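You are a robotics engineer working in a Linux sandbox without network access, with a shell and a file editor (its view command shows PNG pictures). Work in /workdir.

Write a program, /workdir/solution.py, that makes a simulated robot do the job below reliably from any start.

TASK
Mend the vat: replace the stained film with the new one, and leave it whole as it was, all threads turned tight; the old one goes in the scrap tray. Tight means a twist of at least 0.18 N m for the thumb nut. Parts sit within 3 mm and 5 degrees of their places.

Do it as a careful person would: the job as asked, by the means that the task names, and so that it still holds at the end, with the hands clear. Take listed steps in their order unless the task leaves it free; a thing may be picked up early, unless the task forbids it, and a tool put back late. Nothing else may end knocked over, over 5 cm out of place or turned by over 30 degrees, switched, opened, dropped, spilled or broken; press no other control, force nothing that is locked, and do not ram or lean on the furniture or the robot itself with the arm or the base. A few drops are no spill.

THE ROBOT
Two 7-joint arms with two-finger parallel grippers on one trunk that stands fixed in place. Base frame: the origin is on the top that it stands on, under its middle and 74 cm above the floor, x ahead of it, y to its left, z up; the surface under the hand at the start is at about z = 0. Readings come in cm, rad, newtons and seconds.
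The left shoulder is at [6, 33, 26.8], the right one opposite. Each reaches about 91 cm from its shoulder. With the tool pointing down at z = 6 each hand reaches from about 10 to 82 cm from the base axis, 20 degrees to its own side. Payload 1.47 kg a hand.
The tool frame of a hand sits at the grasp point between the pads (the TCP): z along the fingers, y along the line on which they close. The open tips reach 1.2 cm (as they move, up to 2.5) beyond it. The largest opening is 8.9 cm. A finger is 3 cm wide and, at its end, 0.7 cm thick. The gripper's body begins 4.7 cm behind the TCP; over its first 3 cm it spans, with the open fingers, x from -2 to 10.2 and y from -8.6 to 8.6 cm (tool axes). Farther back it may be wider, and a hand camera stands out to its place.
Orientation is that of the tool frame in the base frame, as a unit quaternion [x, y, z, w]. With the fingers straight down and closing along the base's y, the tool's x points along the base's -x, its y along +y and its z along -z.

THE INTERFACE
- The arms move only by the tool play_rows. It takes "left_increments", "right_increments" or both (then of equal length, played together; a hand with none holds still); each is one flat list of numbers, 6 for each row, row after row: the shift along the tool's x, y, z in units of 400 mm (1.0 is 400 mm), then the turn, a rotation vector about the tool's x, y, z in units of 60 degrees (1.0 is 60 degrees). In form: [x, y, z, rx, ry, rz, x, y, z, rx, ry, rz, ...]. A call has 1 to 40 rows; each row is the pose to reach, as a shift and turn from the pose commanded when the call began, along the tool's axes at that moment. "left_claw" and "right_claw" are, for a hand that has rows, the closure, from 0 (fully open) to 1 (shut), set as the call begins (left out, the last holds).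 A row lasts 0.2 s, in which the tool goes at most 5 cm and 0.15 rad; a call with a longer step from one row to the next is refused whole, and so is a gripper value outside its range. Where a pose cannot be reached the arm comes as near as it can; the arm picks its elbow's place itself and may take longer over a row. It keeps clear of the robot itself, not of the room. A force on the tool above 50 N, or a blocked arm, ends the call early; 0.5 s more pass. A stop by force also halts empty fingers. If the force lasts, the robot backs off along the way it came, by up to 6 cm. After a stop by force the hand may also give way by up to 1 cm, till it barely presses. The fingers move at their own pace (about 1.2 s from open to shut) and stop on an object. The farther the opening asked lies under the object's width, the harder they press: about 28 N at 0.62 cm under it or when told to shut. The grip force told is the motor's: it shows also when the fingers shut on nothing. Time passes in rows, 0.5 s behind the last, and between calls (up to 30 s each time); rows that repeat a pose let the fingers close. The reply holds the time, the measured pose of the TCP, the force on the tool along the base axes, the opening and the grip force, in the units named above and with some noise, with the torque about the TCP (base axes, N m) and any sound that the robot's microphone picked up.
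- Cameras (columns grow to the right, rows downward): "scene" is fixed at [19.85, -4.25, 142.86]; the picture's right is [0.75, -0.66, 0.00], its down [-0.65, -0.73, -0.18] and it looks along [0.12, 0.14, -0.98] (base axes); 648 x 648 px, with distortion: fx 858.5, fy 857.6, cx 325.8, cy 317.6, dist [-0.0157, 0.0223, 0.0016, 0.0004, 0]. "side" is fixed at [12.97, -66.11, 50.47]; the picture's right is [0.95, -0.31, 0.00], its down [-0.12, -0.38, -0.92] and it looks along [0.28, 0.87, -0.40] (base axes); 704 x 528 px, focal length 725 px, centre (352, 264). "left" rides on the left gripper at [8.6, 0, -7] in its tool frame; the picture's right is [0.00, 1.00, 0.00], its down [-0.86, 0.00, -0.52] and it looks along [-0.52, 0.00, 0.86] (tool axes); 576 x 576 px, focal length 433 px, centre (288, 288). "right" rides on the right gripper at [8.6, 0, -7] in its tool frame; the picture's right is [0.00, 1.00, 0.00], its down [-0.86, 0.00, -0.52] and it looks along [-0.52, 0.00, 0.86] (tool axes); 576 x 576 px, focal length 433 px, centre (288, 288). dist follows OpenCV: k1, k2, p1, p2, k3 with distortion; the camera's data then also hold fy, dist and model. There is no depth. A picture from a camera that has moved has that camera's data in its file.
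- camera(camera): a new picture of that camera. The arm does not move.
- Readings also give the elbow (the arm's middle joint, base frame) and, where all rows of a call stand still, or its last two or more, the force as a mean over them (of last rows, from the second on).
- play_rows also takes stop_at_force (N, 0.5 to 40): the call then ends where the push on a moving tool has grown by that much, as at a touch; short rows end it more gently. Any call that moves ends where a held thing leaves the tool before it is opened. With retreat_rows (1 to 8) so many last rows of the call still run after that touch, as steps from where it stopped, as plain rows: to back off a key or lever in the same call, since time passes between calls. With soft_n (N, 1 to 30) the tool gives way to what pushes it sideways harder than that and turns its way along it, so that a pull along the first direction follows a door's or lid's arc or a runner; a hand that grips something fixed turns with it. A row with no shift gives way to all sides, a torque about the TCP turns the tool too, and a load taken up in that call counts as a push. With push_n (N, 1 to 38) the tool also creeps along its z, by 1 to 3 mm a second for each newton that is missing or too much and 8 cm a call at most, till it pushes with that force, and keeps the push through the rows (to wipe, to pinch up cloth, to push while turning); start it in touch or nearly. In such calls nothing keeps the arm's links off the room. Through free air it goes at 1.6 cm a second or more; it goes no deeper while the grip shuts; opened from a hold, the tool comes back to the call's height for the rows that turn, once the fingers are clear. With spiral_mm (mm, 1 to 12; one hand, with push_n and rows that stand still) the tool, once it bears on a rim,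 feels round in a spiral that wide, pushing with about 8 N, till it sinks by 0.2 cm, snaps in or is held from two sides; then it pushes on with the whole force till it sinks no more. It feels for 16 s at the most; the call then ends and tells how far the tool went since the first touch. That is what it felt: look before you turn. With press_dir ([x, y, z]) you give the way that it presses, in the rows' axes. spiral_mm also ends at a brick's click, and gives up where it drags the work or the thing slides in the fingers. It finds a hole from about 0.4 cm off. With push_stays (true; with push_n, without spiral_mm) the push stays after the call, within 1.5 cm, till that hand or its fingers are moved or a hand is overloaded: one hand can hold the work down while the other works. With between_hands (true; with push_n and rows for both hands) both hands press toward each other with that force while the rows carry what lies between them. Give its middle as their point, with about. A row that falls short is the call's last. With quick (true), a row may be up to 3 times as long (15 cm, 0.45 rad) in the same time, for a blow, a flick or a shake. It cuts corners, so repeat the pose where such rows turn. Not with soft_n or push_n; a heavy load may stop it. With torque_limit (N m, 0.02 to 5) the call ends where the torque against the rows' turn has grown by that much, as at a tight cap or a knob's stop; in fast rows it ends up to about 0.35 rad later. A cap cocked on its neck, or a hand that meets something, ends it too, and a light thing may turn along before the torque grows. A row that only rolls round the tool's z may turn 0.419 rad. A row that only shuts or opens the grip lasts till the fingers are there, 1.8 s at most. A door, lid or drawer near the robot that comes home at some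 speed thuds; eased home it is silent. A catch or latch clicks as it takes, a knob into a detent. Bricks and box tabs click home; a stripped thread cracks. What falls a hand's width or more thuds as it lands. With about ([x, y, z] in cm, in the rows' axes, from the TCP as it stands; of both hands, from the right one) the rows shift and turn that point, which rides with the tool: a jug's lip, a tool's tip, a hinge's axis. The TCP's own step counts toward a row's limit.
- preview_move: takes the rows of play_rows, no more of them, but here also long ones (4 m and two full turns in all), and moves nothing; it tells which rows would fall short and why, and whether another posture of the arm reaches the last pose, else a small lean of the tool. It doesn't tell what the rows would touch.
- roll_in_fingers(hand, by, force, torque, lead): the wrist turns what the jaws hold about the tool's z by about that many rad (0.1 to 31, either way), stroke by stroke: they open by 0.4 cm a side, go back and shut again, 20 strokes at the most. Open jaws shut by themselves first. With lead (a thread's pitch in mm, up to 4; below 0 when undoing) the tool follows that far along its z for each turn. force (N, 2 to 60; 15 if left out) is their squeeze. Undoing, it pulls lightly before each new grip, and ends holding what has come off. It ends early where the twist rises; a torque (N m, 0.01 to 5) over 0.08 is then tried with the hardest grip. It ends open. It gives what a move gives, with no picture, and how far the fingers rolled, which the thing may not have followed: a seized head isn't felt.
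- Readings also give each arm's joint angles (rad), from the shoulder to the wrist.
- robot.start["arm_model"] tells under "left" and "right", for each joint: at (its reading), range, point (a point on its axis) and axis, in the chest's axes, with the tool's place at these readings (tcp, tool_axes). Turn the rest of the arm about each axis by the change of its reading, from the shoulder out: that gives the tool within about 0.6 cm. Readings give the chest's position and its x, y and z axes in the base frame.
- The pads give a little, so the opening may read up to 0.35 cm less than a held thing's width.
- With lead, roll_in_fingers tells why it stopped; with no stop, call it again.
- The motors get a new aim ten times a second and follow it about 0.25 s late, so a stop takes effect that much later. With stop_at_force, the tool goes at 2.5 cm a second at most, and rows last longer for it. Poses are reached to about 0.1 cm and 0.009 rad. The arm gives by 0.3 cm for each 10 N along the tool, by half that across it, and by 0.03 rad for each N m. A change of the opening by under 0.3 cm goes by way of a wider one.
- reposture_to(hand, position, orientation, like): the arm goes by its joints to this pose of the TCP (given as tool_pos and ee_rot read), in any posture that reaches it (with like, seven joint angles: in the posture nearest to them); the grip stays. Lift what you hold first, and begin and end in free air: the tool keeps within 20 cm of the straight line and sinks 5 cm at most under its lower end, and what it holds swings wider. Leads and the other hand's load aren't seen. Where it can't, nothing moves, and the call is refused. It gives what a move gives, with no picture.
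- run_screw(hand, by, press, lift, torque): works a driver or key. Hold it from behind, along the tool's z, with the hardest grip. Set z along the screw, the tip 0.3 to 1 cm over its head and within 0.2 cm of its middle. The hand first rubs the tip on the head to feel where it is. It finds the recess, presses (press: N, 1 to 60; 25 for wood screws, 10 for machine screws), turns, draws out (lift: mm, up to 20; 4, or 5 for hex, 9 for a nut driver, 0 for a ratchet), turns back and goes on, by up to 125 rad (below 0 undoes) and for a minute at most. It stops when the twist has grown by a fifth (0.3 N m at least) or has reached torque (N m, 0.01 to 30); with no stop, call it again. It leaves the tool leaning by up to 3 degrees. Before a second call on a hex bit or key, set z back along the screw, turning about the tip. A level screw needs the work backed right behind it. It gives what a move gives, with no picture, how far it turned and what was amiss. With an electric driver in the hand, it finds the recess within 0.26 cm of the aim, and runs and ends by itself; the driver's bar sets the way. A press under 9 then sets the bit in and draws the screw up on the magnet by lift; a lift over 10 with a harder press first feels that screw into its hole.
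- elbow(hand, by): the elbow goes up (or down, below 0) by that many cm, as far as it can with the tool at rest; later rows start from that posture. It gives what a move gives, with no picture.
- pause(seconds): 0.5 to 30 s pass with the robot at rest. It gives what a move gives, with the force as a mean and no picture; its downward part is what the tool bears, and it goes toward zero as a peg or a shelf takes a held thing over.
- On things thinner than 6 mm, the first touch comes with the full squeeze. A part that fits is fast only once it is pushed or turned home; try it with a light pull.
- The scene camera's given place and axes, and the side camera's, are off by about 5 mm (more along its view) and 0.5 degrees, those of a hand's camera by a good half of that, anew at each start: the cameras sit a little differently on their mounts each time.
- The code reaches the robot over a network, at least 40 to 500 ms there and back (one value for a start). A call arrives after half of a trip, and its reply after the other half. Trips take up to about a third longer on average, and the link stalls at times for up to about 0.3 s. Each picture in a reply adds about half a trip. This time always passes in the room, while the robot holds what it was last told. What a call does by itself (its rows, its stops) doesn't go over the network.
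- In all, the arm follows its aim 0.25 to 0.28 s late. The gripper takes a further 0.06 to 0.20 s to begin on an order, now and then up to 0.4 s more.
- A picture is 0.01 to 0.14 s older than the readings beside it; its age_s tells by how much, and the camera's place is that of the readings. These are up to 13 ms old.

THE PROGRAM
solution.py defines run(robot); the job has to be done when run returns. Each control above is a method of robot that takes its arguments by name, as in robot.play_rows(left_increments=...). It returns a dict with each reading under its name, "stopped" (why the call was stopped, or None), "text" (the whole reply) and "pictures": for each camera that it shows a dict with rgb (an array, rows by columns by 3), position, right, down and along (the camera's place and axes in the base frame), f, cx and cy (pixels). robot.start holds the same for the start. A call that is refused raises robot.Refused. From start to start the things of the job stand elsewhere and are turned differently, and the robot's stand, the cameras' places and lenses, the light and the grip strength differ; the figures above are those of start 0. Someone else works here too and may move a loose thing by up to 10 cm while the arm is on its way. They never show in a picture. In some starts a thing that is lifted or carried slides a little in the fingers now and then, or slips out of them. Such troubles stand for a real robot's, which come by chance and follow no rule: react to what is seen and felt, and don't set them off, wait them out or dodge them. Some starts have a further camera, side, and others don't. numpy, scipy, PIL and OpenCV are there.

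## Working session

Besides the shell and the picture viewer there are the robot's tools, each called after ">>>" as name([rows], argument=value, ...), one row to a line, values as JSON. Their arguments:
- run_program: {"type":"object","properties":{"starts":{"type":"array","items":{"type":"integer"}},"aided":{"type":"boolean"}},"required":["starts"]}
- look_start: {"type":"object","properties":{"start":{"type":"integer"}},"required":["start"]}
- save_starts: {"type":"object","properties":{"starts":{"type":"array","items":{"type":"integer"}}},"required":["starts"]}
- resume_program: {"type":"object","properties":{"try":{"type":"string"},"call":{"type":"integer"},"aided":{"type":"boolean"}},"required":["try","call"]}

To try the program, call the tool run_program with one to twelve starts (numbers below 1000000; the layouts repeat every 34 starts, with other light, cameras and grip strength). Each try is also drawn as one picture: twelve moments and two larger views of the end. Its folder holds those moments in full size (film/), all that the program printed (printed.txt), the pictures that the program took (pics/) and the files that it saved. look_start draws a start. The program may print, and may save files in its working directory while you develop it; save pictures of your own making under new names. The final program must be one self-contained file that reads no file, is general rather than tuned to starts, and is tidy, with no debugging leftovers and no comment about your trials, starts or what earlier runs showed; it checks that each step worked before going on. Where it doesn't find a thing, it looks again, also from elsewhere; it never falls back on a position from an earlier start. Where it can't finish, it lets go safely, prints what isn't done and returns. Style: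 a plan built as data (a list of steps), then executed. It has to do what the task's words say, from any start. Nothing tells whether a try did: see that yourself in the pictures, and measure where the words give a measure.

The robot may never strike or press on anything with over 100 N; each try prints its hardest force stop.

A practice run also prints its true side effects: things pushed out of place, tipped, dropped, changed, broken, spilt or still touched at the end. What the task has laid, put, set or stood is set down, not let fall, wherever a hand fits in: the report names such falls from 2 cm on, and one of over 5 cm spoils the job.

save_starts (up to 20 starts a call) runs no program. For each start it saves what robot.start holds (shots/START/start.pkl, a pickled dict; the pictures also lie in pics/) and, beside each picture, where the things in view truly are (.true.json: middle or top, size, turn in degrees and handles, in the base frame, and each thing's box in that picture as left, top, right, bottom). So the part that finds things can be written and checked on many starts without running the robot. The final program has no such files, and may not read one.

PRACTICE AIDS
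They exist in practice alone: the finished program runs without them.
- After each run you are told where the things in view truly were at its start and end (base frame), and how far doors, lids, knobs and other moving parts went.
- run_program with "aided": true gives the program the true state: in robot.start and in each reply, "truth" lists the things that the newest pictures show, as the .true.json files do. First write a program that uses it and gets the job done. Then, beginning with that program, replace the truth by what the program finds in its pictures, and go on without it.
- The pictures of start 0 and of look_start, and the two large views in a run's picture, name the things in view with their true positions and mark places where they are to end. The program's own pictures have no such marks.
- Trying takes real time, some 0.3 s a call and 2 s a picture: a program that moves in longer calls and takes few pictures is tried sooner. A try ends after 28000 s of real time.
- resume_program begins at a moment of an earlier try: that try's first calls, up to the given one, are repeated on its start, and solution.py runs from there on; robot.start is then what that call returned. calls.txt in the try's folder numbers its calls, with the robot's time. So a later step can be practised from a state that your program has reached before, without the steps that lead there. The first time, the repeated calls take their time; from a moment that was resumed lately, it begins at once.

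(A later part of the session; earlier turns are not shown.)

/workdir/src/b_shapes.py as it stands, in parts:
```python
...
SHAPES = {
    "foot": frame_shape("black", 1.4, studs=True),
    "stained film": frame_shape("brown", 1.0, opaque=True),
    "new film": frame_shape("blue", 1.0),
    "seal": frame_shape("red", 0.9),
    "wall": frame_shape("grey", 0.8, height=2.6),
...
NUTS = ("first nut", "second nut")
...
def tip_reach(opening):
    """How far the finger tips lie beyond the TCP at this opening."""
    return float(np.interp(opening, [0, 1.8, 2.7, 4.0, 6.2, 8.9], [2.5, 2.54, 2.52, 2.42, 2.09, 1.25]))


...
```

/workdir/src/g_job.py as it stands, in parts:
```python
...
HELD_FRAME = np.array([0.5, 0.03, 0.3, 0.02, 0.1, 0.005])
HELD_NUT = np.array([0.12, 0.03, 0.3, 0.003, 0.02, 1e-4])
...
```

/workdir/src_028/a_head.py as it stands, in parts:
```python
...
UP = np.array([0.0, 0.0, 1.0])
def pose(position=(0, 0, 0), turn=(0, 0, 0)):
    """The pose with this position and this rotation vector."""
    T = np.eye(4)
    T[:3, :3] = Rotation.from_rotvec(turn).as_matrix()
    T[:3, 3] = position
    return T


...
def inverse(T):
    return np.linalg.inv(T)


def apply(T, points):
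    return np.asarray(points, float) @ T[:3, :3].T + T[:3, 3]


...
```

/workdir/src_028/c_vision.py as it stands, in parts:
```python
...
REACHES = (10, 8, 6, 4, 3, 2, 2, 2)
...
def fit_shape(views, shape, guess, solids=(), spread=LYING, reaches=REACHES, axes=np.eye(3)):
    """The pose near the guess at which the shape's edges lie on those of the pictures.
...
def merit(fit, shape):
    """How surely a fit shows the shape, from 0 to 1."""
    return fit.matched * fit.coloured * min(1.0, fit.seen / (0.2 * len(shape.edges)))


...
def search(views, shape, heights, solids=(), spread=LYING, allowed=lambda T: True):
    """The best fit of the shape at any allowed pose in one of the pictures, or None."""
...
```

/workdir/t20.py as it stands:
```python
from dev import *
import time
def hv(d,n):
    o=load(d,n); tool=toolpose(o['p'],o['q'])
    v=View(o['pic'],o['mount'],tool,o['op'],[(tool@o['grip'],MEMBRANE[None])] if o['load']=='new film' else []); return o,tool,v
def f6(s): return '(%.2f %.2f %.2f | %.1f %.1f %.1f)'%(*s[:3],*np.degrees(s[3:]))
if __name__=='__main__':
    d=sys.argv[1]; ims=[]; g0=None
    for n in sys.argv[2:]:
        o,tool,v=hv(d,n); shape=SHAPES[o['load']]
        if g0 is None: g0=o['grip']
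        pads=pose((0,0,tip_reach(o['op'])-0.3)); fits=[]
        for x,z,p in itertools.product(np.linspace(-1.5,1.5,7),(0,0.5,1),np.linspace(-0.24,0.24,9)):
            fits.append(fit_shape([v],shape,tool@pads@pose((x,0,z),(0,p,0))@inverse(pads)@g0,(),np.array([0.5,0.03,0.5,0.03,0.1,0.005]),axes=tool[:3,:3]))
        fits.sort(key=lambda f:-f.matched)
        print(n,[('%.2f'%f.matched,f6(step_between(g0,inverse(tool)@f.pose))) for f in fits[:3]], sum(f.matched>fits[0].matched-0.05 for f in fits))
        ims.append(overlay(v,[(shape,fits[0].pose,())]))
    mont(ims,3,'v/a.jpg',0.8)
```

```bash
cd /workdir && cat > t22.py <<'P'
from t20 import *
import random
def pads_of(tool,op): return apply(tool,(0,0,tip_reach(op)-0.3))
def slid(tool,op,T,drop,swing,roll=0):
    p=pads_of(tool,op); return pose(p-drop*UP,swing*tool[:3,1]+roll*tool[:3,0])@pose(-p)@T
def xshift(tool,op,A,B):
    p=pads_of(tool,op); return abs((apply(B@inverse(A),p)-p)@tool[:3,0])
def method(v,name,tool,op,T,drops,swings,reaches):
    shape=SHAPES[name]; spread=HELD_NUT if name in NUTS else HELD_FRAME
    fits=[fit_shape([v],shape,slid(tool,op,T,d,s),(),spread,reaches,tool[:3,:3]) for d in drops for s in (swings if name not in NUTS else [0])]
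    return max(fits,key=lambda f:merit(f,shape)-0.2*xshift(tool,op,T,f.pose))
random.seed(1); items=[]
for d in sorted(glob.glob('runs/029_start*')+glob.glob('runs/025_start*')):
    L=open(d+'/log.txt').read().split('\n')
    for a,b in zip(L,L[1:]):
        m=re.match(r'held (.*?) <.*> m(\S+) n(\d+) c(\S+) \((.*) \| (.*)\)',b)
        if m and np.abs(np.array(m.group(5).split(),float)).max()<0.15 and float(m.group(2))>0.66: items.append((d,re.search(r'pic (\d+)',a).group(1),m.group(1)))
random.shuffle(items); by={}
for it in items: by.setdefault(it[2],[]).append(it)
items=sum([by[k][:n] for k,n in (('wall',14),('seal',8),('new film',6),('stained film',4),('first nut',6))],[])
M={'A':(np.arange(0,1.3,0.25),np.linspace(-.15,.15,11),REACHES),
   'B':(np.arange(0,1.3,0.4),np.linspace(-.15,.15,7),(18,14,10,6,4,3,2,2)),
   'C':(np.arange(0,1.3,0.4),np.linspace(-.16,.16,9),(14,10,8,6,4,2,2))}
res={k:[] for k in M}
for d,n,name in items:
    o,tool,v=hv(d,n); shape=SHAPES[name]
    ref=fit_shape([v],shape,tool@o['grip'],(),HELD_NUT if name in NUTS else HELD_FRAME,axes=tool[:3,:3])
    side=np.sign(o['grip'][1,3])
    drop=random.uniform(0.1,1.1 if name in NUTS or name=='wall' else 0.5); sw=0 if name in NUTS else random.uniform(-.13,.13); ro=0 if name in NUTS else -side*random.uniform(0,0.06 if name!='wall' else 0.025)
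    T=slid(tool,o['op'],ref.pose,-drop,sw,ro); line='%s %s %s m%.2f'%(d[5:],n,name,ref.matched); bad=False
    for k,a in M.items():
        t=time.time(); f=method(v,name,tool,o['op'],T,*a); e=np.abs(apply(f.pose,shape.hull)-apply(ref.pose,shape.hull)).max()
        res[k].append((e,time.time()-t)); line+='  %s e%.2f m%.2f'%(k,e,f.matched); bad|=e>0.15
    if bad: print(line)
for k,r in res.items(): r=np.array(r); print(k,(r[:,0]>0.15).sum(),(r[:,0]>0.3).sum(),len(r),r[:,1].mean())
P
OMP_NUM_THREADS=1 python3 t22.py
```

```text
025_start4 21 wall m0.70  A e0.31 m0.83  B e0.32 m0.84  C e0.30 m0.82
029_start107 39 new film m0.82  A e0.15 m0.84  B e0.16 m0.85  C e0.17 m0.84
029_start104 30 stained film m0.84  A e0.20 m0.90  B e0.01 m0.84  C e0.13 m0.90
A 3 1 38 1.617384860390111
B 2 1 38 0.7451003350709614
C 2 1 38 0.8187687397003174
```

```bash
cd /workdir && wc -l src/*.py && cat mk.sh && cat ed.py && cat dbg.py && cat lg.sh
```

```text
   98 src/a_head.py
  215 src/b_shapes.py
  315 src/c_vision.py
  119 src/d_room.py
  211 src/e_motion.py
  187 src/f_planning.py
  788 src/g_job.py
 1933 total
#!/bin/bash
# ./mk.sh            -> final build ; ./mk.sh dbg.py [eN.py] -> development build
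python3 - "$@" <<'P'
import glob,sys
parts=[open(f).read().strip('\n') for f in sorted(glob.glob('/workdir/src/[a-z]_*.py'))+['/workdir/'+a for a in sys.argv[1:]]]
open('/workdir/solution.py','w').write('\n\n\n'.join(parts)+'\n')
P
python3 -m py_compile /workdir/solution.py
import os,re
os.chdir('/workdir')
def sub(f,a,b,n=1):
    f=f if '.' in f else [os.path.join('src',x) for x in os.listdir('src') if x.startswith(f+'_')][0]
    s=open(f).read(); assert s.count(a)>=1,(f,a); open(f,'w').write(s.replace(a,b) if n==0 else s.replace(a,b,n))
def meth(f,name,new):
    """replace a function or method (up to the next def/class/comment at the same or lower indent)"""
    f=[os.path.join('src',x) for x in os.listdir('src') if x.startswith(f+'_')][0]
    s=open(f).read(); m=re.search(r'^( *)def %s\('%name,s,re.M); assert m,name
    e=re.compile(r'\n+(?= {0,%d}[^ \n])'%len(m.group(1))).search(s,m.end()); end=e.start() if e else len(s.rstrip('\n'))
    new=new.strip('\n')
    open(f,'w').write(s[:m.start()]+new+s[end:] if new else s[:m.start()]+s[e.end():])
# ---- development only
import pickle as _pk
_N = [0]
_LOG = open('log.txt', 'w')
def _fmt(w):
    if isinstance(w, Fit): return '%s m%.2f n%d c%.2f' % (_fmt(w.pose), w.matched, w.seen, w.coloured)
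    if isinstance(w, dict): return '{' + ', '.join(k + ' ' + _fmt(v) for k, v in w.items()) + '}'
    if isinstance(w, np.ndarray) and w.shape == (4, 4): return '<%.2f %.2f %.2f y%.1f t%.1f>' % (*w[:3, 3], np.degrees(yaw_of(w)), np.degrees(tilt_of(w)))
    if isinstance(w, np.ndarray) and w.shape == (6,): return '(%.2f %.2f %.2f | %.2f %.2f %.2f)' % (*w[:3], *np.degrees(w[3:]))
    if isinstance(w, (np.ndarray, list, tuple)): return str(np.round(np.array(w, float), 3).tolist())
    if isinstance(w, float): return '%.2f' % w
    return str(w)
def note(*words):
    _LOG.write(' '.join(_fmt(w) for w in words) + '\n'); _LOG.flush()
def _dlook(self):
    r = self.robot.camera(camera=self.name); pic = r["pictures"][self.name]
    _N[0] += 1
    tr = r.get('truth')
    _pk.dump(dict(pic=pic, p=self.reading('tool_pos'), q=self.reading('ee_rot'), op=self.opening, truth=tr, mount=self.mount, hand=self.name, load=self.load, grip=self.grip, poses=dict(_J[0].room.poses) if _J else None, pile=list(_J[0].room.pile) if _J else None), open('%02d_%s.pkl' % (_N[0], self.name), 'wb'))
    note('  [pic %d %s]' % (_N[0], self.name), '' if not tr else '; '.join('%s %s y%d%s' % (t['name'].replace('vat ', '').replace(' frame', '').replace('thumb ', '').replace(' film', '').replace('scrap ', ''), ' '.join('%.1f' % c for c in t['centre'][:2] + t['foot_top_z'][:1]), t['yaw'], ' t%d' % t['tilt'] if t['tilt'] else '') for t in tr if 'centre' in t and t['name'] in ('vat foot', 'thumb nut', 'vat wall', 'seal frame', 'stained film', 'new film', 'scrap tray')))
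    return View(pic, self.mount, self.pose, self.opening, [(self.pose @ self.grip, MEMBRANE[None])] if self.load == "new film" else [])
Hand.look = _dlook
_J = []
_init = Job.__init__
def _dinit(self, robot): _init(self, robot); _J.append(self)
Job.__init__ = _dinit
_call = Hand.call
def _dcall(self, control, **a):
    s = _call(self, control, **a); r = self.readings; n = self.name; T = self.pose
    opts = ' '.join('%s=%s' % (k.replace(n + '_', '').replace('stop_at_', ''), round(v, 2) if isinstance(v, float) else v) for k, v in a.items() if not k.endswith('increments') and k not in ('hand', 'orientation', 'like'))
    snd = [l for l in r['text'].split('\n') if not l.startswith(('left_', 'right_', 'chest', 't:', 'stopped', 'left joints', 'right joints'))]
    note('    %6.1f %s %s%d %s p %s psi %.2f tilt %.1f F %s T %s op %.2f/%d J %s %s %s' % (r['t'], n[0], control[:4], len(a.get(n + '_increments', [])) // 6, opts, r[n + '_tool_pos'], np.degrees(wrap(side_of(T))), 180 - np.degrees(tilt_of(T)), r[n + '_ft_force'], r[n + '_torque'], self.opening, r[n + '_gripper_force'], np.round(r[n + '_joint angles'], 1)[[0, 2, 4, 6]].tolist(), 'STOP ' + s if s else '', snd or ''))
    return s
Hand.call = _dcall
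#!/bin/bash
# lg.sh DIR from to : compact log (TR=1 keeps the truth)
awk -v a="$2" -v b="$3" 'BEGIN{on=(a=="")} {if(a!="" && $0 ~ a) on=1; if(on && b!="" && $0 ~ b && seen) exit; if(on){print; seen=1}}' $1/log.txt | sed -E 's/STOP stopped in row ([0-9]+) \((right|left) hand\): the force on the tool changed.*/TOUCH r\1/; s/ +$//; s/^ +//; s/, /,/g' | if [ -z "$TR" ]; then sed -E 's/^(\[pic [0-9]+ [a-z]+\]).*/\1/'; else cat; fi | cut -c1-${W:-230}
```

```bash
cd /workdir && cat src/a_head.py src/b_shapes.py
```

```text
"""Mend the resin vat: swap the stained film for the new one and screw the vat together again.

Lengths are in cm, angles in rad, forces in N and torques in N m, all in the base frame
unless a name says otherwise. Poses are 4 x 4 matrices.
"""
import itertools
import re
from collections import namedtuple

import cv2
import numpy as np
from scipy import ndimage
from scipy.spatial.transform import Rotation


# ---------------------------------------------------------------- poses

UP = np.array([0.0, 0.0, 1.0])


def pose(position=(0, 0, 0), turn=(0, 0, 0)):
    """The pose with this position and this rotation vector."""
    T = np.eye(4)
    T[:3, :3] = Rotation.from_rotvec(turn).as_matrix()
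    T[:3, 3] = position
    return T


def flat(x, y, z, yaw):
    return pose((x, y, z), (0, 0, yaw))


def inverse(T):
    return np.linalg.inv(T)


def apply(T, points):
    return np.asarray(points, float) @ T[:3, :3].T + T[:3, 3]


def shifted(T, shift):
    return pose(shift) @ T


def raised(T, dz):
    return shifted(T, (0, 0, dz))


def backed(T, distance):
    """The pose drawn back along its own z."""
    return T @ pose(-distance * UP)


def at_height(T, z):
    return raised(T, z - T[2, 3])


def turn_of(T):
    return Rotation.from_matrix(T[:3, :3]).as_rotvec()


def yaw_of(T):
    return float(np.arctan2(T[1, 0], T[0, 0]))


def tilt_of(T):
    return float(np.arccos(np.clip(T[2, 2], -1, 1)))


def fallen(T):
    return tilt_of(T) > 0.8


def on_head(T):
    return tilt_of(T) > 2.4


def levelled(T):
    return flat(*T[:3, 3], yaw_of(T))


def wrap(angle, period=2 * np.pi):
    return (angle + period / 2) % period - period / 2


def heading(angle):
    return np.array([np.cos(angle), np.sin(angle), 0.0])


def bearing(vector):
    return float(np.arctan2(vector[1], vector[0]))


def pointing_down(position, side, pitch=0.0):
    """A tool pose with the fingers down and the hand camera toward the bearing `side`."""
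    return flat(*position, side) @ pose(turn=(np.pi, 0, 0)) @ pose(turn=(0, pitch, 0))


# ---------------------------------------------------------------- the shapes of the things

STUD_X, STUD_RADIUS, TIP_RADIUS, THREAD_TOP, STUD_TOP = 9.0, 0.3, 0.24, 4.2, 5.0
EAR_END, EAR_HALF, LAYER, HOLE_RADIUS = 10.3, 1.5, 0.9, 0.36
WINDOW, BEVEL = (6.5, 3.8), (0.015, 0.04)
SLEEVE_RADIUS, KNOB_RADIUS, KNOB_FOOT, NUT_HEIGHT = 0.7, 1.3, 2.3, 3.5
NUT_SEAT, THREAD_PITCH = 3.6, 0.1
TRAY_HALF, TRAY_HEIGHT, TRAY_FLOOR, TRAY_RIM = (13.0, 7.5), 2.6, 0.4, 0.6
HALF_TURN = flat(0, 0, 0, np.pi)
KNOB_MIDDLE, KNOB_RIBS = (KNOB_FOOT + NUT_HEIGHT) / 2, 0.06


def box(low, high):
    low, high = np.minimum(low, high), np.maximum(low, high)
    return np.concatenate([(low + high) / 2, (high - low) / 2])


MEMBRANE = box((-WINDOW[0], -WINDOW[1], 0), (*WINDOW, 0.1))


def line(a, b, step=0.35, margin=0.2):
    """Points along a straight edge, each with the edge's direction."""
    a, b = np.array(a, float), np.array(b, float)
    length = np.linalg.norm(b - a)
    along = np.linspace(margin, length - margin, max(2, int(length / step)))
    direction = (b - a) / length
    return np.hstack([a + along[:, None] * direction, np.tile(direction, (len(along), 1))])


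def circle(x, z, radius, count):
    a = np.linspace(0, 2 * np.pi, count, endpoint=False)
    zero = 0 * a
    return np.column_stack([x + radius * np.cos(a), radius * np.sin(a), z + zero, -np.sin(a), np.cos(a), zero])


def rectangle(hx, hy, z, margin=0.2):
    corners = [(hx, hy, z), (-hx, hy, z), (-hx, -hy, z), (hx, -hy, z)]
    return np.vstack([line(corners[i - 1], corners[i], margin=margin) for i in range(4)])


class Shape:
    """Edges to look for, boxes that hide what lies behind them, and skins: a colour with points that show it.
    `top` is the height of the face that shows best from above. Posts are upright round parts.
    `roughness` tells how far the real outline strays from the edges; `falls` are the poses it may fall into."""

    def __init__(self, edges, boxes, skins, half, top, posts=(), roughness=0.0, falls=()):
        self.edges, self.boxes, self.skins = np.vstack(edges), np.vstack(boxes), skins
        self.half, self.top, self.posts = np.array(half), top, list(posts)
        self.roughness, self.falls = roughness, falls
        self.hull = self.edges[::4, :3]

    def bounds(self, margin):
        """A box round the whole shape."""
        return box(np.array([*-self.half, 0]) - margin, np.array([*self.half, self.top]) + margin)

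    def outline(self, eye):
        """The edges, with the flanks of the round parts as they show from the point `eye`."""
        flanks = []
        for x, radius, low, high in self.posts:
            toward = eye[:2] - (x, 0)
            spread = np.arccos(min(1.0, radius / max(np.linalg.norm(toward), 1e-6)))
            for sign in (1, -1):
                foot = (x, 0, 0) + radius * heading(bearing(toward) + sign * spread)
                flanks.append(line(foot + low * UP, foot + high * UP, 0.12, 0.1))
        return np.vstack([self.edges] + flanks)


def frame_shape(colour, bar, height=LAYER, studs=False, opaque=False):
    """A rectangular frame with an ear at each end; its origin is under its middle."""
    ix, iy = WINDOW
    ox, oy = ix + bar, iy + bar
    side, rim = BEVEL
    end, wide = EAR_END - side, EAR_HALF - side
    edges, posts = [], []
    boxes = [MEMBRANE] if opaque else []
    for z in (rim, height - rim):
        edges += [rectangle(ox - side, oy - side, z), rectangle(ix + side, iy + side, z)]
    for sx in (1, -1):
        boxes += [box((sx * ix, -oy, 0), (sx * ox, oy, height)), box((-ox, sx * iy, 0), (ox, sx * oy, height)),
                  box((sx * ix, -EAR_HALF, 0), (sx * EAR_END, EAR_HALF, LAYER))]
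        for z in (rim, LAYER - rim):
            edges.append(line((sx * end, -wide, z), (sx * end, wide, z)))
            edges += [line((sx * ox, y, z), (sx * end, y, z)) for y in (wide, -wide)]
        edges += [line((sx * (ox - side), y, 0), (sx * (ox - side), y, height)) for y in (oy - side, side - oy)]
        if studs:
            edges.append(circle(sx * STUD_X, STUD_TOP, TIP_RADIUS, 12))
            posts += [(sx * STUD_X, STUD_RADIUS, LAYER, THREAD_TOP), (sx * STUD_X, TIP_RADIUS, THREAD_TOP, STUD_TOP)]
        else:
            edges.append(circle(sx * STUD_X, LAYER - rim, HOLE_RADIUS, 14))
    skins = [(colour, rectangle(ox - bar / 2, oy - bar / 2, height)[::2, :3])]
    if studs:
        skins.append((colour, rectangle(ox, oy, height / 2)[::2, :3]))
    return Shape(edges, boxes, skins, (EAR_END, oy), height, posts)


def round_boxes(radius, low, high):
    """Boxes that fill most of an upright cylinder."""
    reaches = [radius * heading(angle)[:2] for angle in np.radians([12, 28, 45, 62, 78])]
    return [box((*-reach, low), (*reach, high)) for reach in reaches]


def nut_rest(tilt):
    """A nut that touches the table, its knob over the origin and its axis tilted this far toward +x."""
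    rims = ((0, SLEEVE_RADIUS), (KNOB_FOOT, KNOB_RADIUS), (NUT_HEIGHT, KNOB_RADIUS))
    height = max((KNOB_MIDDLE - z) * np.cos(tilt) + radius * np.sin(tilt) for z, radius in rims)
    return backed(pose(height * UP, (0, tilt, 0)), KNOB_MIDDLE)


ON_RIM, TIPPING, ON_HEAD = nut_rest(1.62), nut_rest(2.15), nut_rest(np.pi)
ON_SIDE = nut_rest(np.arctan2(KNOB_FOOT, KNOB_RADIUS - SLEEVE_RADIUS))


def nut_shape():
    """A brass sleeve under a black knob; its origin is the mouth of the sleeve."""
    edges = [circle(0, 0, SLEEVE_RADIUS, 36), circle(0, KNOB_FOOT, KNOB_RADIUS, 48),
             circle(0, NUT_HEIGHT, KNOB_RADIUS, 48)]
    boxes = round_boxes(SLEEVE_RADIUS, 0, KNOB_FOOT) + round_boxes(KNOB_RADIUS, KNOB_FOOT, NUT_HEIGHT)
    rings = [("black", NUT_HEIGHT, 0.4), ("black", NUT_HEIGHT, 0.9), ("black", KNOB_FOOT, 1.05),
             ("black", KNOB_MIDDLE, KNOB_RADIUS - 0.05), ("brass", 0, 0.52),
             ("brass", 0.6, SLEEVE_RADIUS - 0.05), ("brass", 1.5, SLEEVE_RADIUS - 0.05)]
    skins = [(colour, circle(0, z, radius, 16)[:, :3]) for colour, z, radius in rings]
    posts = [(0, SLEEVE_RADIUS, 0, KNOB_FOOT), (0, KNOB_RADIUS, KNOB_FOOT, NUT_HEIGHT)]
    falls = (ON_SIDE, ON_RIM, ON_HEAD)
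    return Shape(edges, boxes, skins, (KNOB_RADIUS, KNOB_RADIUS), NUT_HEIGHT, posts, KNOB_RIBS, falls)


def tray_shape():
    hx, hy = TRAY_HALF
    rim = TRAY_HEIGHT - 0.2
    skins = [(colour, rectangle(hx + out, hy + out, rim, 1.5)[::2, :3])
             for colour, out in (("green", -0.3), ("grey", 0.4))]
    boxes = [box((-hx, -hy, 0), (hx, hy, TRAY_FLOOR))]
    for sign in (1, -1):
        boxes += [box((sign * hx, -hy, 0), (sign * (hx - TRAY_RIM), hy, rim)),
                  box((-hx, sign * hy, 0), (hx, sign * (hy - TRAY_RIM), rim))]
    return Shape([rectangle(hx, hy, rim, 1.5)], boxes, skins, TRAY_HALF, rim)


SHAPES = {
    "foot": frame_shape("black", 1.4, studs=True),
    "stained film": frame_shape("brown", 1.0, opaque=True),
    "new film": frame_shape("blue", 1.0),
    "seal": frame_shape("red", 0.9),
    "wall": frame_shape("grey", 0.8, height=2.6),
    "first nut": nut_shape(),
    "second nut": nut_shape(),
    "tray": tray_shape(),
}
NUTS = ("first nut", "second nut")
SEATS = {
    "foot": np.zeros(3),
    "stained film": LAYER * UP,
    "new film": LAYER * UP,
    "seal": 2 * LAYER * UP,
    "wall": 3 * LAYER * UP,
    "first nut": np.array([STUD_X, 0, NUT_SEAT]),
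    "second nut": np.array([-STUD_X, 0, NUT_SEAT]),
}


def pile_shape(names):
    """The shape of the foot with these parts, listed from the bottom up, in their seats."""
    frames = [name for name in names if name not in NUTS]
    edges, boxes, skins, posts = [], [], [], []
    for name in frames[::-1] + [name for name in names if name in NUTS]:
        shape, seat = SHAPES[name], SEATS[name]
        edges.append(shape.edges + (*seat, 0, 0, 0))
        boxes.append(shape.boxes + (*seat, 0, 0, 0))
        skins += [(colour, points + seat) for colour, points in shape.skins]
        posts += [(x + seat[0], radius, low + seat[2], high + seat[2]) for x, radius, low, high in shape.posts]
    return Shape(edges, boxes, skins, SHAPES["foot"].half, SEATS[frames[-1]][2] + SHAPES[frames[-1]].top, posts)


def like_poses(name, T):
    """The poses in which the thing takes up the same place as at T."""
    count = 16 if name in NUTS else 2
    return [T @ flat(0, 0, 0, 2 * np.pi * i / count) for i in range(count)]


def lowest(name, T):
    """The height of the thing's lowest point at this pose."""
    return apply(T, SHAPES[name].hull)[:, 2].min()


def held_width(name):
    return 2 * KNOB_RADIUS if name in NUTS else SHAPES[name].half[1] - WINDOW[1]


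def tip_reach(opening):
    """How far the finger tips lie beyond the TCP at this opening."""
    return float(np.interp(opening, [0, 1.8, 2.7, 4.0, 6.2, 8.9], [2.5, 2.54, 2.52, 2.42, 2.09, 1.25]))


def finger_boxes(opening):
    """Boxes round the fingers and their knuckles, in the tool frame."""
    tip, inner = tip_reach(opening), opening / 2 - 0.06
    sections = [(1.25, 0.9, -0.1, 1.0), (1.6, 0.9, 1.0, 4.2), (1.4, 1.5, 1.4, 4.2), (1.9, 2.0, 3.5, 5.2),
                (1.9, 3.0, 5.2, 8.0)]
    return np.array([box((-wide, side * inner, tip - near), (wide, side * (inner + thick), tip - far))
                     for side in (1, -1) for wide, thick, near, far in sections])


def corners(boxes):
    signs = np.array(list(itertools.product((-1, 1), repeat=3)))
    return (boxes[:, None, :3] + signs * boxes[:, None, 3:]).reshape(-1, 3)


def hand_hull(opening):
    """Points on the outside of the fingers, the gripper's body and the camera, in the tool frame."""
    span = 6.5 + 0.24 * opening
    body = [(x, y, -4.7) for x in (-2, 2) for y in np.linspace(-span, span, 7)]
    camera = [(x, y, -4.7) for x in (4, 6, 8, 10.2) for y in (-2.2, 0, 2.2)]
    wrist = np.vstack([circle(0, -11.0, 7.0, 16), circle(0, -24.0, 5.0, 8)])[:, :3]
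    fingers = corners(finger_boxes(opening))
    return np.vstack([fingers, np.unique(fingers * (0, 1, 1), axis=0), body, camera, wrist])
```

```bash
cd /workdir && cat src/c_vision.py
```

```text
# ---------------------------------------------------------------- seeing

Fit = namedtuple("Fit", "pose matched seen coloured")


def colour_masks(rgb):
    """For each colour of the things, and for the bare table, how well each pixel shows it, from 0 to 1."""
    image = cv2.GaussianBlur(rgb.astype(np.float32), (0, 0), 0.8)
    pixels = image[::4, ::4].reshape(-1, 3)
    plain = pixels[(np.ptp(pixels, axis=1) < 0.3 * pixels.max(axis=1)) & (pixels.min(axis=1) > 60)]
    table = np.median(plain if len(plain) > 200 else pixels, axis=0) + 1
    r, g, b = np.moveaxis(image / table, 2, 0)
    level = np.maximum(np.maximum(r, g), b)
    scale = level + 0.08

    def ramp(value, low, high):
        return np.clip((value - low) / (high - low), 0, 1)

    chroma = (level - np.minimum(np.minimum(r, g), b)) / scale
    warm = ramp(g / (r + 1e-3), 0.5, 0.62) * ramp((g - b) / scale, 0.04, 0.1) * ramp((r - g) / scale, 0.02, 0.06)
    soft = cv2.GaussianBlur(np.log(level + 0.1), (0, 0), 1.2)
    slope = np.hypot(*np.gradient(soft))
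    return {
        "table": ramp(-slope, -0.022, -0.012) * ramp(-chroma, -0.12, -0.08) * ramp(level, 0.45, 0.55),
        "blue": ramp((b - r) / scale, 0.15, 0.3) * ramp((b - g) / scale, 0.06, 0.14),
        "red": ramp((r - np.maximum(g, b)) / scale, 0.25, 0.42),
        "green": ramp((g - np.maximum(r, b)) / scale, 0.08, 0.18),
        "brown": warm * ramp(chroma, 0.12, 0.2),
        "brass": warm * ramp((g - b) / scale, 0.25, 0.4),
        "black": ramp(-level, -0.68, -0.55) * ramp(-chroma, -0.32, -0.2),
        "grey": ramp(level, 0.35, 0.5) * ramp(-chroma, -0.22, -0.14),
    }


class View:
    """One picture, with the pose of its camera and of the fingers. Veils let edges through, but not colours."""

    def __init__(self, picture, mount=None, tool=None, opening=None, veils=()):
        self.rgb = np.asarray(picture["rgb"])[:, :, :3]
        self.image = cv2.GaussianBlur(self.rgb.astype(np.float32), (0, 0), 0.7)
        axes = np.column_stack([picture[key] for key in ("right", "down", "along")])
        self.given = pose(picture["position"], Rotation.from_matrix(axes).as_rotvec())
        self.camera = self.given if mount is None else self.given @ mount
        self.focal = np.array([picture["f"], picture.get("fy", picture["f"])], float)
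        self.centre = np.array([picture["cx"], picture["cy"]], float) - 0.5
        self.dist = np.array(picture.get("dist", np.zeros(5)), float)
        self.veils = veils
        self.fingers = [] if tool is None else [(tool, finger_boxes(opening))]
        self.colours = colour_masks(self.rgb)

    @property
    def eye(self):
        return self.camera[:3, 3]

    def project(self, points):
        """Pixels of these points; those behind the camera or far beside it go far out of the picture."""
        local = apply(inverse(self.camera), points)
        xy = local[..., :2] / np.maximum(local[..., 2:], 1e-3)
        x, y = np.moveaxis(np.clip(xy, -1.5, 1.5), -1, 0)
        k1, k2, p1, p2, k3 = self.dist
        r2 = x * x + y * y
        gain = 1 + r2 * (k1 + r2 * (k2 + r2 * k3))
        bent = np.stack([x * gain + 2 * p1 * x * y + p2 * (r2 + 2 * x * x),
                         y * gain + p1 * (r2 + 2 * y * y) + 2 * p2 * x * y], axis=-1)
        return np.where(((r2 < 2) & (local[..., 2] > 1))[..., None], bent * self.focal + self.centre, -1e4)

    def locate(self, pixel, z):
        """The point at height z that shows at this pixel."""
        x, y = cv2.undistortPoints(((pixel - self.centre) / self.focal)[None, None], np.eye(3), self.dist)[0, 0]
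        ray = self.camera[:3, :3] @ (x, y, 1)
        return self.eye + ray * (z - self.eye[2]) / min(ray[2], -1e-3)

    def inside(self, pixels, border=4):
        size = np.array(self.rgb.shape[1::-1])
        return np.all((pixels > border) & (pixels < size - 1 - border), axis=-1)

    def visible(self, points, solids=()):
        """Which points lie in the picture and behind none of the solids, given as (pose, boxes)."""
        clear = self.inside(self.project(points))
        for T, boxes in itertools.chain(solids, self.fingers):
            back = inverse(T)
            eye = apply(back, self.eye)
            ray = apply(back, points[clear]) - eye
            ray = np.where(np.abs(ray) < 1e-9, 1e-9, ray)[:, None]
            middle, half = boxes[:, :3] - eye, boxes[:, 3:] - np.minimum(boxes[:, 3:] / 2, 0.06)
            a, b = (middle - half) / ray, (middle + half) / ray
            enter, leave = np.minimum(a, b).max(axis=2), np.maximum(a, b).min(axis=2)
            clear[clear] = ~np.any((enter < leave) & (enter < 1) & (leave > 0), axis=1)
        return clear

    def sample(self, image, pixels):
        pixels = pixels.astype(np.float32)
        return cv2.remap(image, pixels[..., 0], pixels[..., 1], cv2.INTER_LINEAR)

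    def shades(self, colour, points, solids=()):
        """How well each of the visible ones among these points shows the colour."""
        points = points[self.visible(points, [*solids, *self.veils])]
        return self.sample(self.colours[colour], self.project(points)[None])[0] if len(points) else np.zeros(0)

    def match_edges(self, shape, T, solids, reach):
        """For the visible edge points: the point, its normal in the picture, the distance in pixels
        to the nearest picture edge within reach, and the strength of that edge (0 where there is none)."""
        edges = shape.outline(apply(inverse(T), self.eye))
        points, directions = apply(T, edges[:, :3]), edges[:, 3:] @ T[:3, :3].T
        shown = self.visible(points, [(T, shape.boxes), *solids])
        points, directions = points[shown], directions[shown]
        if not len(points):
            return points, np.zeros((0, 2)), np.zeros(0), np.zeros(0)
        pixels = self.project(points)
        along = self.project(points + 0.01 * directions) - pixels
        along /= np.linalg.norm(along, axis=1, keepdims=True) + 1e-12
        normals = along[:, ::-1] * (1, -1)
        steps = np.arange(-reach - 1, reach + 1.01, 0.5)
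        across = pixels[:, None] + steps[None, :, None] * normals[:, None]
        profile = sum(self.sample(self.image, across + k * along[:, None]) for k in (-1.5, 0, 1.5)) / 3
        slope = np.linalg.norm(profile[:, 2:] - profile[:, :-2], axis=2)
        left, here, right = slope[:, :-2], slope[:, 1:-1], slope[:, 2:]
        steps = steps[2:-2]
        peaks = (here >= left) & (here > right) & (here > 4)
        appeal = peaks * np.minimum(here, 40) * np.exp(-0.5 * (steps / (0.6 * reach)) ** 2)
        rows, best = np.arange(len(points)), appeal.argmax(axis=1)
        left, here, right = left[rows, best], here[rows, best], right[rows, best]
        offsets = steps[best] + 0.25 * (left - right) / np.minimum(left - 2 * here + right, -1e-6)
        found = peaks[rows, best]
        return points, normals, np.where(found, offsets, 0), found * np.minimum(here / 25, 1)

    def edge_rows(self, shape, T, solids, reach):
        """Weighted least-squares rows that tie the thing's pose (columns 0 to 5) and the camera's
        mount (columns 6 to 11) to the picture's edges (column 12)."""
        points, normals, offsets, strength = self.match_edges(shape, T, solids, reach)
        local = apply(inverse(self.camera), points)
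        pull = normals * self.focal / local[:, 2:]
        pull = np.column_stack([pull, -np.sum(pull * local[:, :2], axis=1) / local[:, 2]])
        in_base = pull @ self.camera[:3, :3].T
        rows = np.hstack([in_base, np.cross(points - T[:3, 3], in_base), -pull, -np.cross(local, pull),
                          offsets[:, None]])
        weights = strength / (1 + (offsets / (0.3 * reach)) ** 2)
        return rows * np.sqrt(weights)[:, None]


LYING = np.array([3, 3, 1e-3, 1e-4, 1e-4, 0.3])
LOOSE = np.array([3, 3, 1.0, 0.15, 0.15, 0.3])
MOUNT_SPREAD = np.array([0.3, 0.3, 0.4, 0.006, 0.006, 0.006])
REACHES = (10, 8, 6, 4, 3, 2, 2, 2)


def nudged(T, step):
    """The pose shifted by step[:3] and turned about its own origin by step[3:]."""
    return pose(T[:3, 3] + step[:3], step[3:]) @ pose(-T[:3, 3]) @ T


def step_between(A, B):
    """The step that nudges pose A to pose B."""
    return np.concatenate([B[:3, 3] - A[:3, 3], turn_of(B @ inverse(A))])


def judge(views, shape, T, solids):
    """The share of the visible edges that the pictures show, their number, and how well the colours show."""
    slack = shape.roughness * views[0].focal[0] / np.linalg.norm(T[:3, 3] - views[0].eye)
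    matches = [view.match_edges(shape, T, solids, 2 + slack) for view in views]
    good = np.concatenate([(strength > 0) & (np.abs(offsets) < 1.2 + slack) for _, _, offsets, strength in matches])
    solids = [(T, shape.boxes), *solids]
    shades = np.concatenate([view.shades(colour, apply(T, points), solids)
                             for colour, points in shape.skins for view in views])
    return Fit(T, good.sum() / (len(good) + 5), len(good), (shades.sum() + 1.4) / (len(shades) + 2))


def fit_shape(views, shape, guess, solids=(), spread=LYING, reaches=REACHES, axes=np.eye(3)):
    """The pose near the guess at which the shape's edges lie on those of the pictures.
    `spread` tells how far each shift and turn, along `axes`, may be expected to be from the guess."""
    T = guess
    prior = np.kron(np.eye(2), axes.T) / np.asarray(spread)[:, None]
    for reach in reaches:
        rows = np.vstack([view.edge_rows(shape, T, solids, reach) for view in views])
        A = np.vstack([rows[:, :6], prior])
        b = np.concatenate([rows[:, 12], -prior @ step_between(guess, T)])
        T = nudged(T, np.linalg.lstsq(A, b, rcond=None)[0])
    return judge(views, shape, T, solids)


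def best_fit(views, shape, guesses, solids=(), spread=LYING, axes=np.eye(3), enough=0.72):
    """The fit from the first guess that matches well enough, or else the best one."""
    fits = []
    for guess in guesses:
        fits.append(fit_shape(views, shape, guess, solids, spread, axes=axes))
        if fits[-1].matched > enough:
            break
    return max(fits, key=lambda fit: merit(fit, shape))


def fit_mount(views, shape, poses):
    """How the hand camera sits on its mount, and the pose of a shape that stood still on the table.
    `poses` tells where each of the views shows the shape if the camera sits as given."""
    T, mount = at_height(levelled(poses[0]), 0), np.zeros(6)
    start, prior = T, np.diag(1 / np.concatenate([[3, 3, 0.1, 1e-3, 1e-3, 0.3], MOUNT_SPREAD]))
    for reach in (3, 6, 4, 3, 2, 2, 2):
        blocks = [view.edge_rows(shape, seen, (), reach) for view, seen in zip(views, poses)]
        for rows, seen in zip(blocks, poses):
            rows[:, 12] += rows[:, :6] @ step_between(T, seen)
        rows = np.vstack(blocks)
        so_far = np.concatenate([step_between(start, T), mount])
        step = np.linalg.lstsq(np.vstack([rows[:, :12], prior]), np.concatenate([rows[:, 12], -prior @ so_far]),
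                               rcond=None)[0]
        T, mount = nudged(T, step[:6]), mount + step[6:]
        poses = [T] * len(views)
        for view in views:
            view.camera = view.given @ pose(mount[:3], mount[3:])
    return pose(mount[:3], mount[3:]), T


def grid(low, high, cell):
    """Points on the table, indexed by x and y."""
    x, y = np.meshgrid(np.arange(low[0], high[0], cell), np.arange(low[1], high[1], cell), indexing="ij")
    return np.stack([x, y, 0 * x], axis=-1)


def gather(layer, offsets, weights, border):
    """For each cell of a padded layer, the weighted mean of the layer at these offsets from it."""
    rows, columns = np.array(layer.shape) - 2 * border
    total = np.zeros((rows, columns), np.float32)
    for (i, j), weight in zip(np.round(offsets[:, :2]).astype(int) + border, weights / len(offsets)):
        cv2.scaleAdd(layer[i:i + rows, j:j + columns], float(weight), total, total)
    return total


def propose(view, shape, z, solids, count=3, cell=0.25):
    """Level poses at height z for which the picture shows something like the shape's top face."""
    coarse = grid((-4, -76), (68, 76), 4 * cell) + (z + shape.top) * UP
    shown = view.visible(coarse.reshape(-1, 3), solids).reshape(coarse.shape[:2])
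    if shown.sum() < 20:
        return []
    i, j, rows, columns = cv2.boundingRect(shown.T.astype(np.uint8))
    shown = np.kron(shown[i:i + rows, j:j + columns], np.ones((4, 4)))
    points = coarse[i, j] + grid((0, 0), np.array(shown.shape) * cell, cell)
    pixels = view.project(points)
    border = int(np.linalg.norm(shape.half) / cell) + 5

    def layer(values):
        return np.pad(cv2.GaussianBlur((values * shown).astype(np.float32), (0, 0), 0.8), border)

    gx, gy = np.gradient(view.sample(view.image, pixels), axis=(0, 1))
    xx, xy, yy = [np.sum(a * b, axis=2) for a, b in ((gx, gx), (gx, gy), (gy, gy))]
    weight = view.inside(pixels) / (xx + yy + 60)
    cosine, sine = layer((xx - yy) * weight), layer(2 * xy * weight)
    skins = {}
    for colour, skin in shape.skins:
        above = skin[0, 2] - shape.top
        if above > -0.1:
            shades = layer(view.sample(view.colours[colour], view.project(points + above * UP)))
            skins.setdefault(colour, []).append((shades, skin[::1 + len(skin) // 30]))
    face = shape.edges[(np.abs(shape.edges[:, 2] - shape.top) < 0.1) & (shape.edges[:, 5] == 0)]
    face = face[::1 + len(face) // 90]
    yaws = np.radians(np.arange(0, 180, 3)) if shape.half[0] > shape.half[1] else [0.0]
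    scores = []
    for yaw in yaws:
        turn = flat(0, 0, 0, yaw)
        edge, twice = apply(turn, face[:, :3]) / cell, 2 * (yaw + np.arctan2(face[:, 4], face[:, 3]))
        score = gather(cosine, edge, -np.cos(twice), border) + gather(sine, edge, -np.sin(twice), border)
        for alike in skins.values():
            score *= 0.05 + np.mean([gather(shades, apply(turn, skin) / cell, np.ones(len(skin)), border)
                                     for shades, skin in alike], axis=0)
        scores.append(score)
    best, which = np.max(scores, axis=0), np.argmax(scores, axis=0)
    found, least = [], max(0.01, 0.4 * best.max())
    while len(found) < count and best.max() > least:
        at = np.unravel_index(best.argmax(), best.shape)
        found.append(flat(*points[at][:2], z, yaws[which[at]]))
        best[np.linalg.norm(points - points[at], axis=2) < 0.5 * shape.half[1]] = 0
    return found


def propose_fallen(view, shape, z, solids, allowed):
    """Fallen poses on a floor at height z that suit a patch of brass in the picture."""
    _, _, stats, centres = cv2.connectedComponentsWithStats((view.colours["brass"] > 0.5).astype(np.uint8))
    found = []
    for pixel, rest in itertools.product(centres[1:][stats[1:, cv2.CC_STAT_AREA] > 30], shape.falls):
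        x, y, height = apply(rest, UP)
        place = view.locate(pixel, z + height)
        poses = [flat(*place[:2], z, yaw) @ pose((-x, -y, 0)) @ rest for yaw in np.radians(range(0, 360, 24))]
        fits = [judge([view], shape, T, solids) for T in poses if allowed(T)]
        found += [fit.pose for fit in sorted(fits, key=lambda fit: -fit.coloured)[:2] if fit.coloured > 0.4]
    return found


def merit(fit, shape):
    """How surely a fit shows the shape, from 0 to 1."""
    return fit.matched * fit.coloured * min(1.0, fit.seen / (0.2 * len(shape.edges)))


def rank(fit, shape):
    """The merit of a fit, with a little more for one that accounts for more of the picture."""
    return merit(fit, shape) + 0.2 * fit.seen / len(shape.edges)


def polish(view, shape, fit, solids, spread):
    """The fit, or a better one that is reached by starting again a little beside it."""
    steps = [sign * 0.45 * axis for axis, free in zip(np.eye(6)[:3], spread) if free > 0.1 for sign in (1, -1)]
    while fit.matched < 0.8:
        fits = (fit_shape([view], shape, nudged(fit.pose, step), solids, spread) for step in steps)
        better = next((other for other in fits if merit(other, shape) > merit(fit, shape) + 0.04), None)
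        if better is None:
            break
        fit = better
    return fit


def search(views, shape, heights, solids=(), spread=LYING, allowed=lambda T: True):
    """The best fit of the shape at any allowed pose in one of the pictures, or None."""
    fits = []
    for view, z in itertools.product(views, heights):
        guesses = propose(view, shape, z, solids) + propose_fallen(view, shape, z, solids, allowed)
        fits += [(view, fit_shape([view], shape, guess, solids, spread)) for guess in guesses if allowed(guess)]
    best = sorted(fits, key=lambda pair: -rank(pair[1], shape))[:2]
    fits = [polish(view, shape, fit, solids, spread) for view, fit in best if fit.coloured > 0.4]
    return max(fits, key=lambda fit: rank(fit, shape), default=None)
```

```bash
cd /workdir && cat src/d_room.py
```

```text
# ---------------------------------------------------------------- what is where

FLOOR_LOW, FLOOR_HIGH, FLOOR_CELL = (-10, -76), (70, 76), 0.5
FLOOR = grid(FLOOR_LOW, FLOOR_HIGH, FLOOR_CELL)


def on_floor(layer, points):
    """The values that a map of the table has under these points."""
    cells = np.round((points[..., :2] - FLOOR_LOW) / FLOOR_CELL).astype(int)
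    cells = np.clip(cells, 0, np.array(layer.shape) - 1)
    return layer[cells[..., 0], cells[..., 1]]


def footprint(T, block, margin):
    """The cells of the table within the margin of a box at this pose."""
    outline = (apply(T, corners(block[None]))[:, :2] - FLOOR_LOW) / FLOOR_CELL
    outline = cv2.convexHull(np.round(outline[:, ::-1] * 16).astype(np.int32))
    cells = np.zeros(FLOOR.shape[:2], np.uint8)
    cv2.fillConvexPoly(cells, outline, 1, shift=4)
    cv2.polylines(cells, [outline], True, 1, max(1, int(2 * margin / FLOOR_CELL)), shift=4)
    return cells > 0


class Room:
    """The poses of the things at rest, the parts in the pile on the foot, and a map of the bare table."""

    def __init__(self):
        self.pile = ["foot", "stained film", "seal", "wall", *NUTS]
        self.poses = {}
        self.bare = np.zeros(FLOOR.shape[:2], bool)
        self.clutter = np.zeros(FLOOR.shape[:2])

    def unit(self, name):
        """The name under which a part is looked for: the pile goes by its foot."""
        return "foot" if name in self.pile else name

    def shape(self, unit):
        return pile_shape(self.pile) if unit == "foot" else SHAPES[unit]

    def seat(self, name):
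        return self.poses["foot"] @ pose(SEATS[name])

    def pose(self, name):
        return self.seat(name) if name in self.pile else self.poses[name]

    def resting(self, without=()):
        names = [name for name in SHAPES if self.unit(name) in self.poses]
        return [name for name in names if name not in without]

    def members(self, unit):
        return list(self.pile) if unit == "foot" else [unit]

    def solids(self, without=()):
        return [(self.pose(name), SHAPES[name].boxes) for name in self.resting(without)]

    def note(self, unit, T):
        """Records a pose; of those in which the thing looks the same, the nearest to its last one is kept."""
        if unit in self.poses and (on_head(T) or not fallen(T)):
            T = max(like_poses(unit, T), key=lambda like: like[:3, 0] @ self.poses[unit][:3, 0])
        self.poses[unit] = T

    def twin_at(self, name, T):
        """Whether a nut at this pose would have its knob where the other nut has."""
        knobs = [apply(self.pose(other), KNOB_MIDDLE * UP) for other in self.resting([name]) if other in NUTS]
        return name in NUTS and any(np.linalg.norm((apply(T, KNOB_MIDDLE * UP) - knob)[:2]) < 2 for knob in knobs)

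    def floors(self):
        """What a dropped nut may come to rest on, other than the table, as poses and boxes."""
        floors = [(self.pose(name), MEMBRANE) for name in self.resting() if "film" in name]
        floors += [(self.seat(name), box((-0.6, -0.6, 0), (0.6, 0.6, THREAD_TOP - NUT_SEAT))) for name in NUTS]
        return floors + [(self.poses["tray"], SHAPES["tray"].boxes[0])]

    def floor_under(self, T):
        """The height of the floor under this pose."""
        return max([0] + [floor[2, 3] + 2 * block[5] for floor, block in self.floors()
                          if np.all(np.abs(inverse(floor) @ T)[:2, 3] < block[3:5])])

    def take(self, name):
        if name in self.pile:
            self.pile.remove(name)
        self.poses.pop(name, None)

    def add_to_pile(self, name):
        self.poses.pop(name, None)
        self.pile.append(name)

    def read_floor(self, views):
        """Maps the bare table. Whatever else is not a known thing is clutter that may rise away from its rim."""
        known = [(self.pose(name), SHAPES[name].bounds(1.3)[None]) for name in self.resting()]
        points = FLOOR.reshape(-1, 3)
        seen, busy = np.zeros_like(self.bare), np.zeros_like(self.bare)
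        for view in views:
            plain = view.sample(cv2.erode(view.colours["table"], np.ones((5, 5))), view.project(FLOOR)) > 0.3
            fingers = [(tool, boxes + (0, 0, 0, 0.7, 0.7, 0.7)) for tool, boxes in view.fingers]
            seen |= view.visible(points, fingers).reshape(seen.shape)
            busy |= view.visible(points, known + fingers).reshape(seen.shape) & ~plain
        labels, _ = ndimage.label(seen & ~ndimage.binary_dilation(busy, iterations=2))
        table = np.isin(labels, [on_floor(labels, T[:3, 3]) for T in self.poses.values()]) & (labels > 0)
        self.bare = ndimage.binary_dilation(table, iterations=2)
        depth = ndimage.distance_transform_edt(~self.bare & (FLOOR[..., 0] > 14)) * FLOOR_CELL
        self.clutter = np.where(depth > 1, np.minimum(1.5 + 1.5 * depth, 20), 0)

    def heights(self, margin, without=()):
        """For each cell of the table, the height of the tallest thing within the margin."""
        heights = ndimage.maximum_filter(self.clutter, 1 + 2 * int(margin / FLOOR_CELL))
        for name in self.resting(without):
            T, shape = self.pose(name), SHAPES[name]
            posts = [box((x - radius, -radius, low), (x + radius, radius, high)) for x, radius, low, high in shape.posts]
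            for block in [*shape.boxes, *posts]:
                top = apply(T, corners(block[None]))[:, 2].max()
                heights = np.maximum(heights, top * footprint(T, block, margin))
        return heights

    def spare_room(self, booked, without=()):
        """For each cell of the table, the distance to the nearest place that is not bare or is booked."""
        free = self.bare.copy()
        for name, T in [*booked.items(), *((name, self.pose(name)) for name in self.resting(without))]:
            free &= ~footprint(T, SHAPES[name].bounds(0), 0)
        return ndimage.distance_transform_edt(free) * FLOOR_CELL
```

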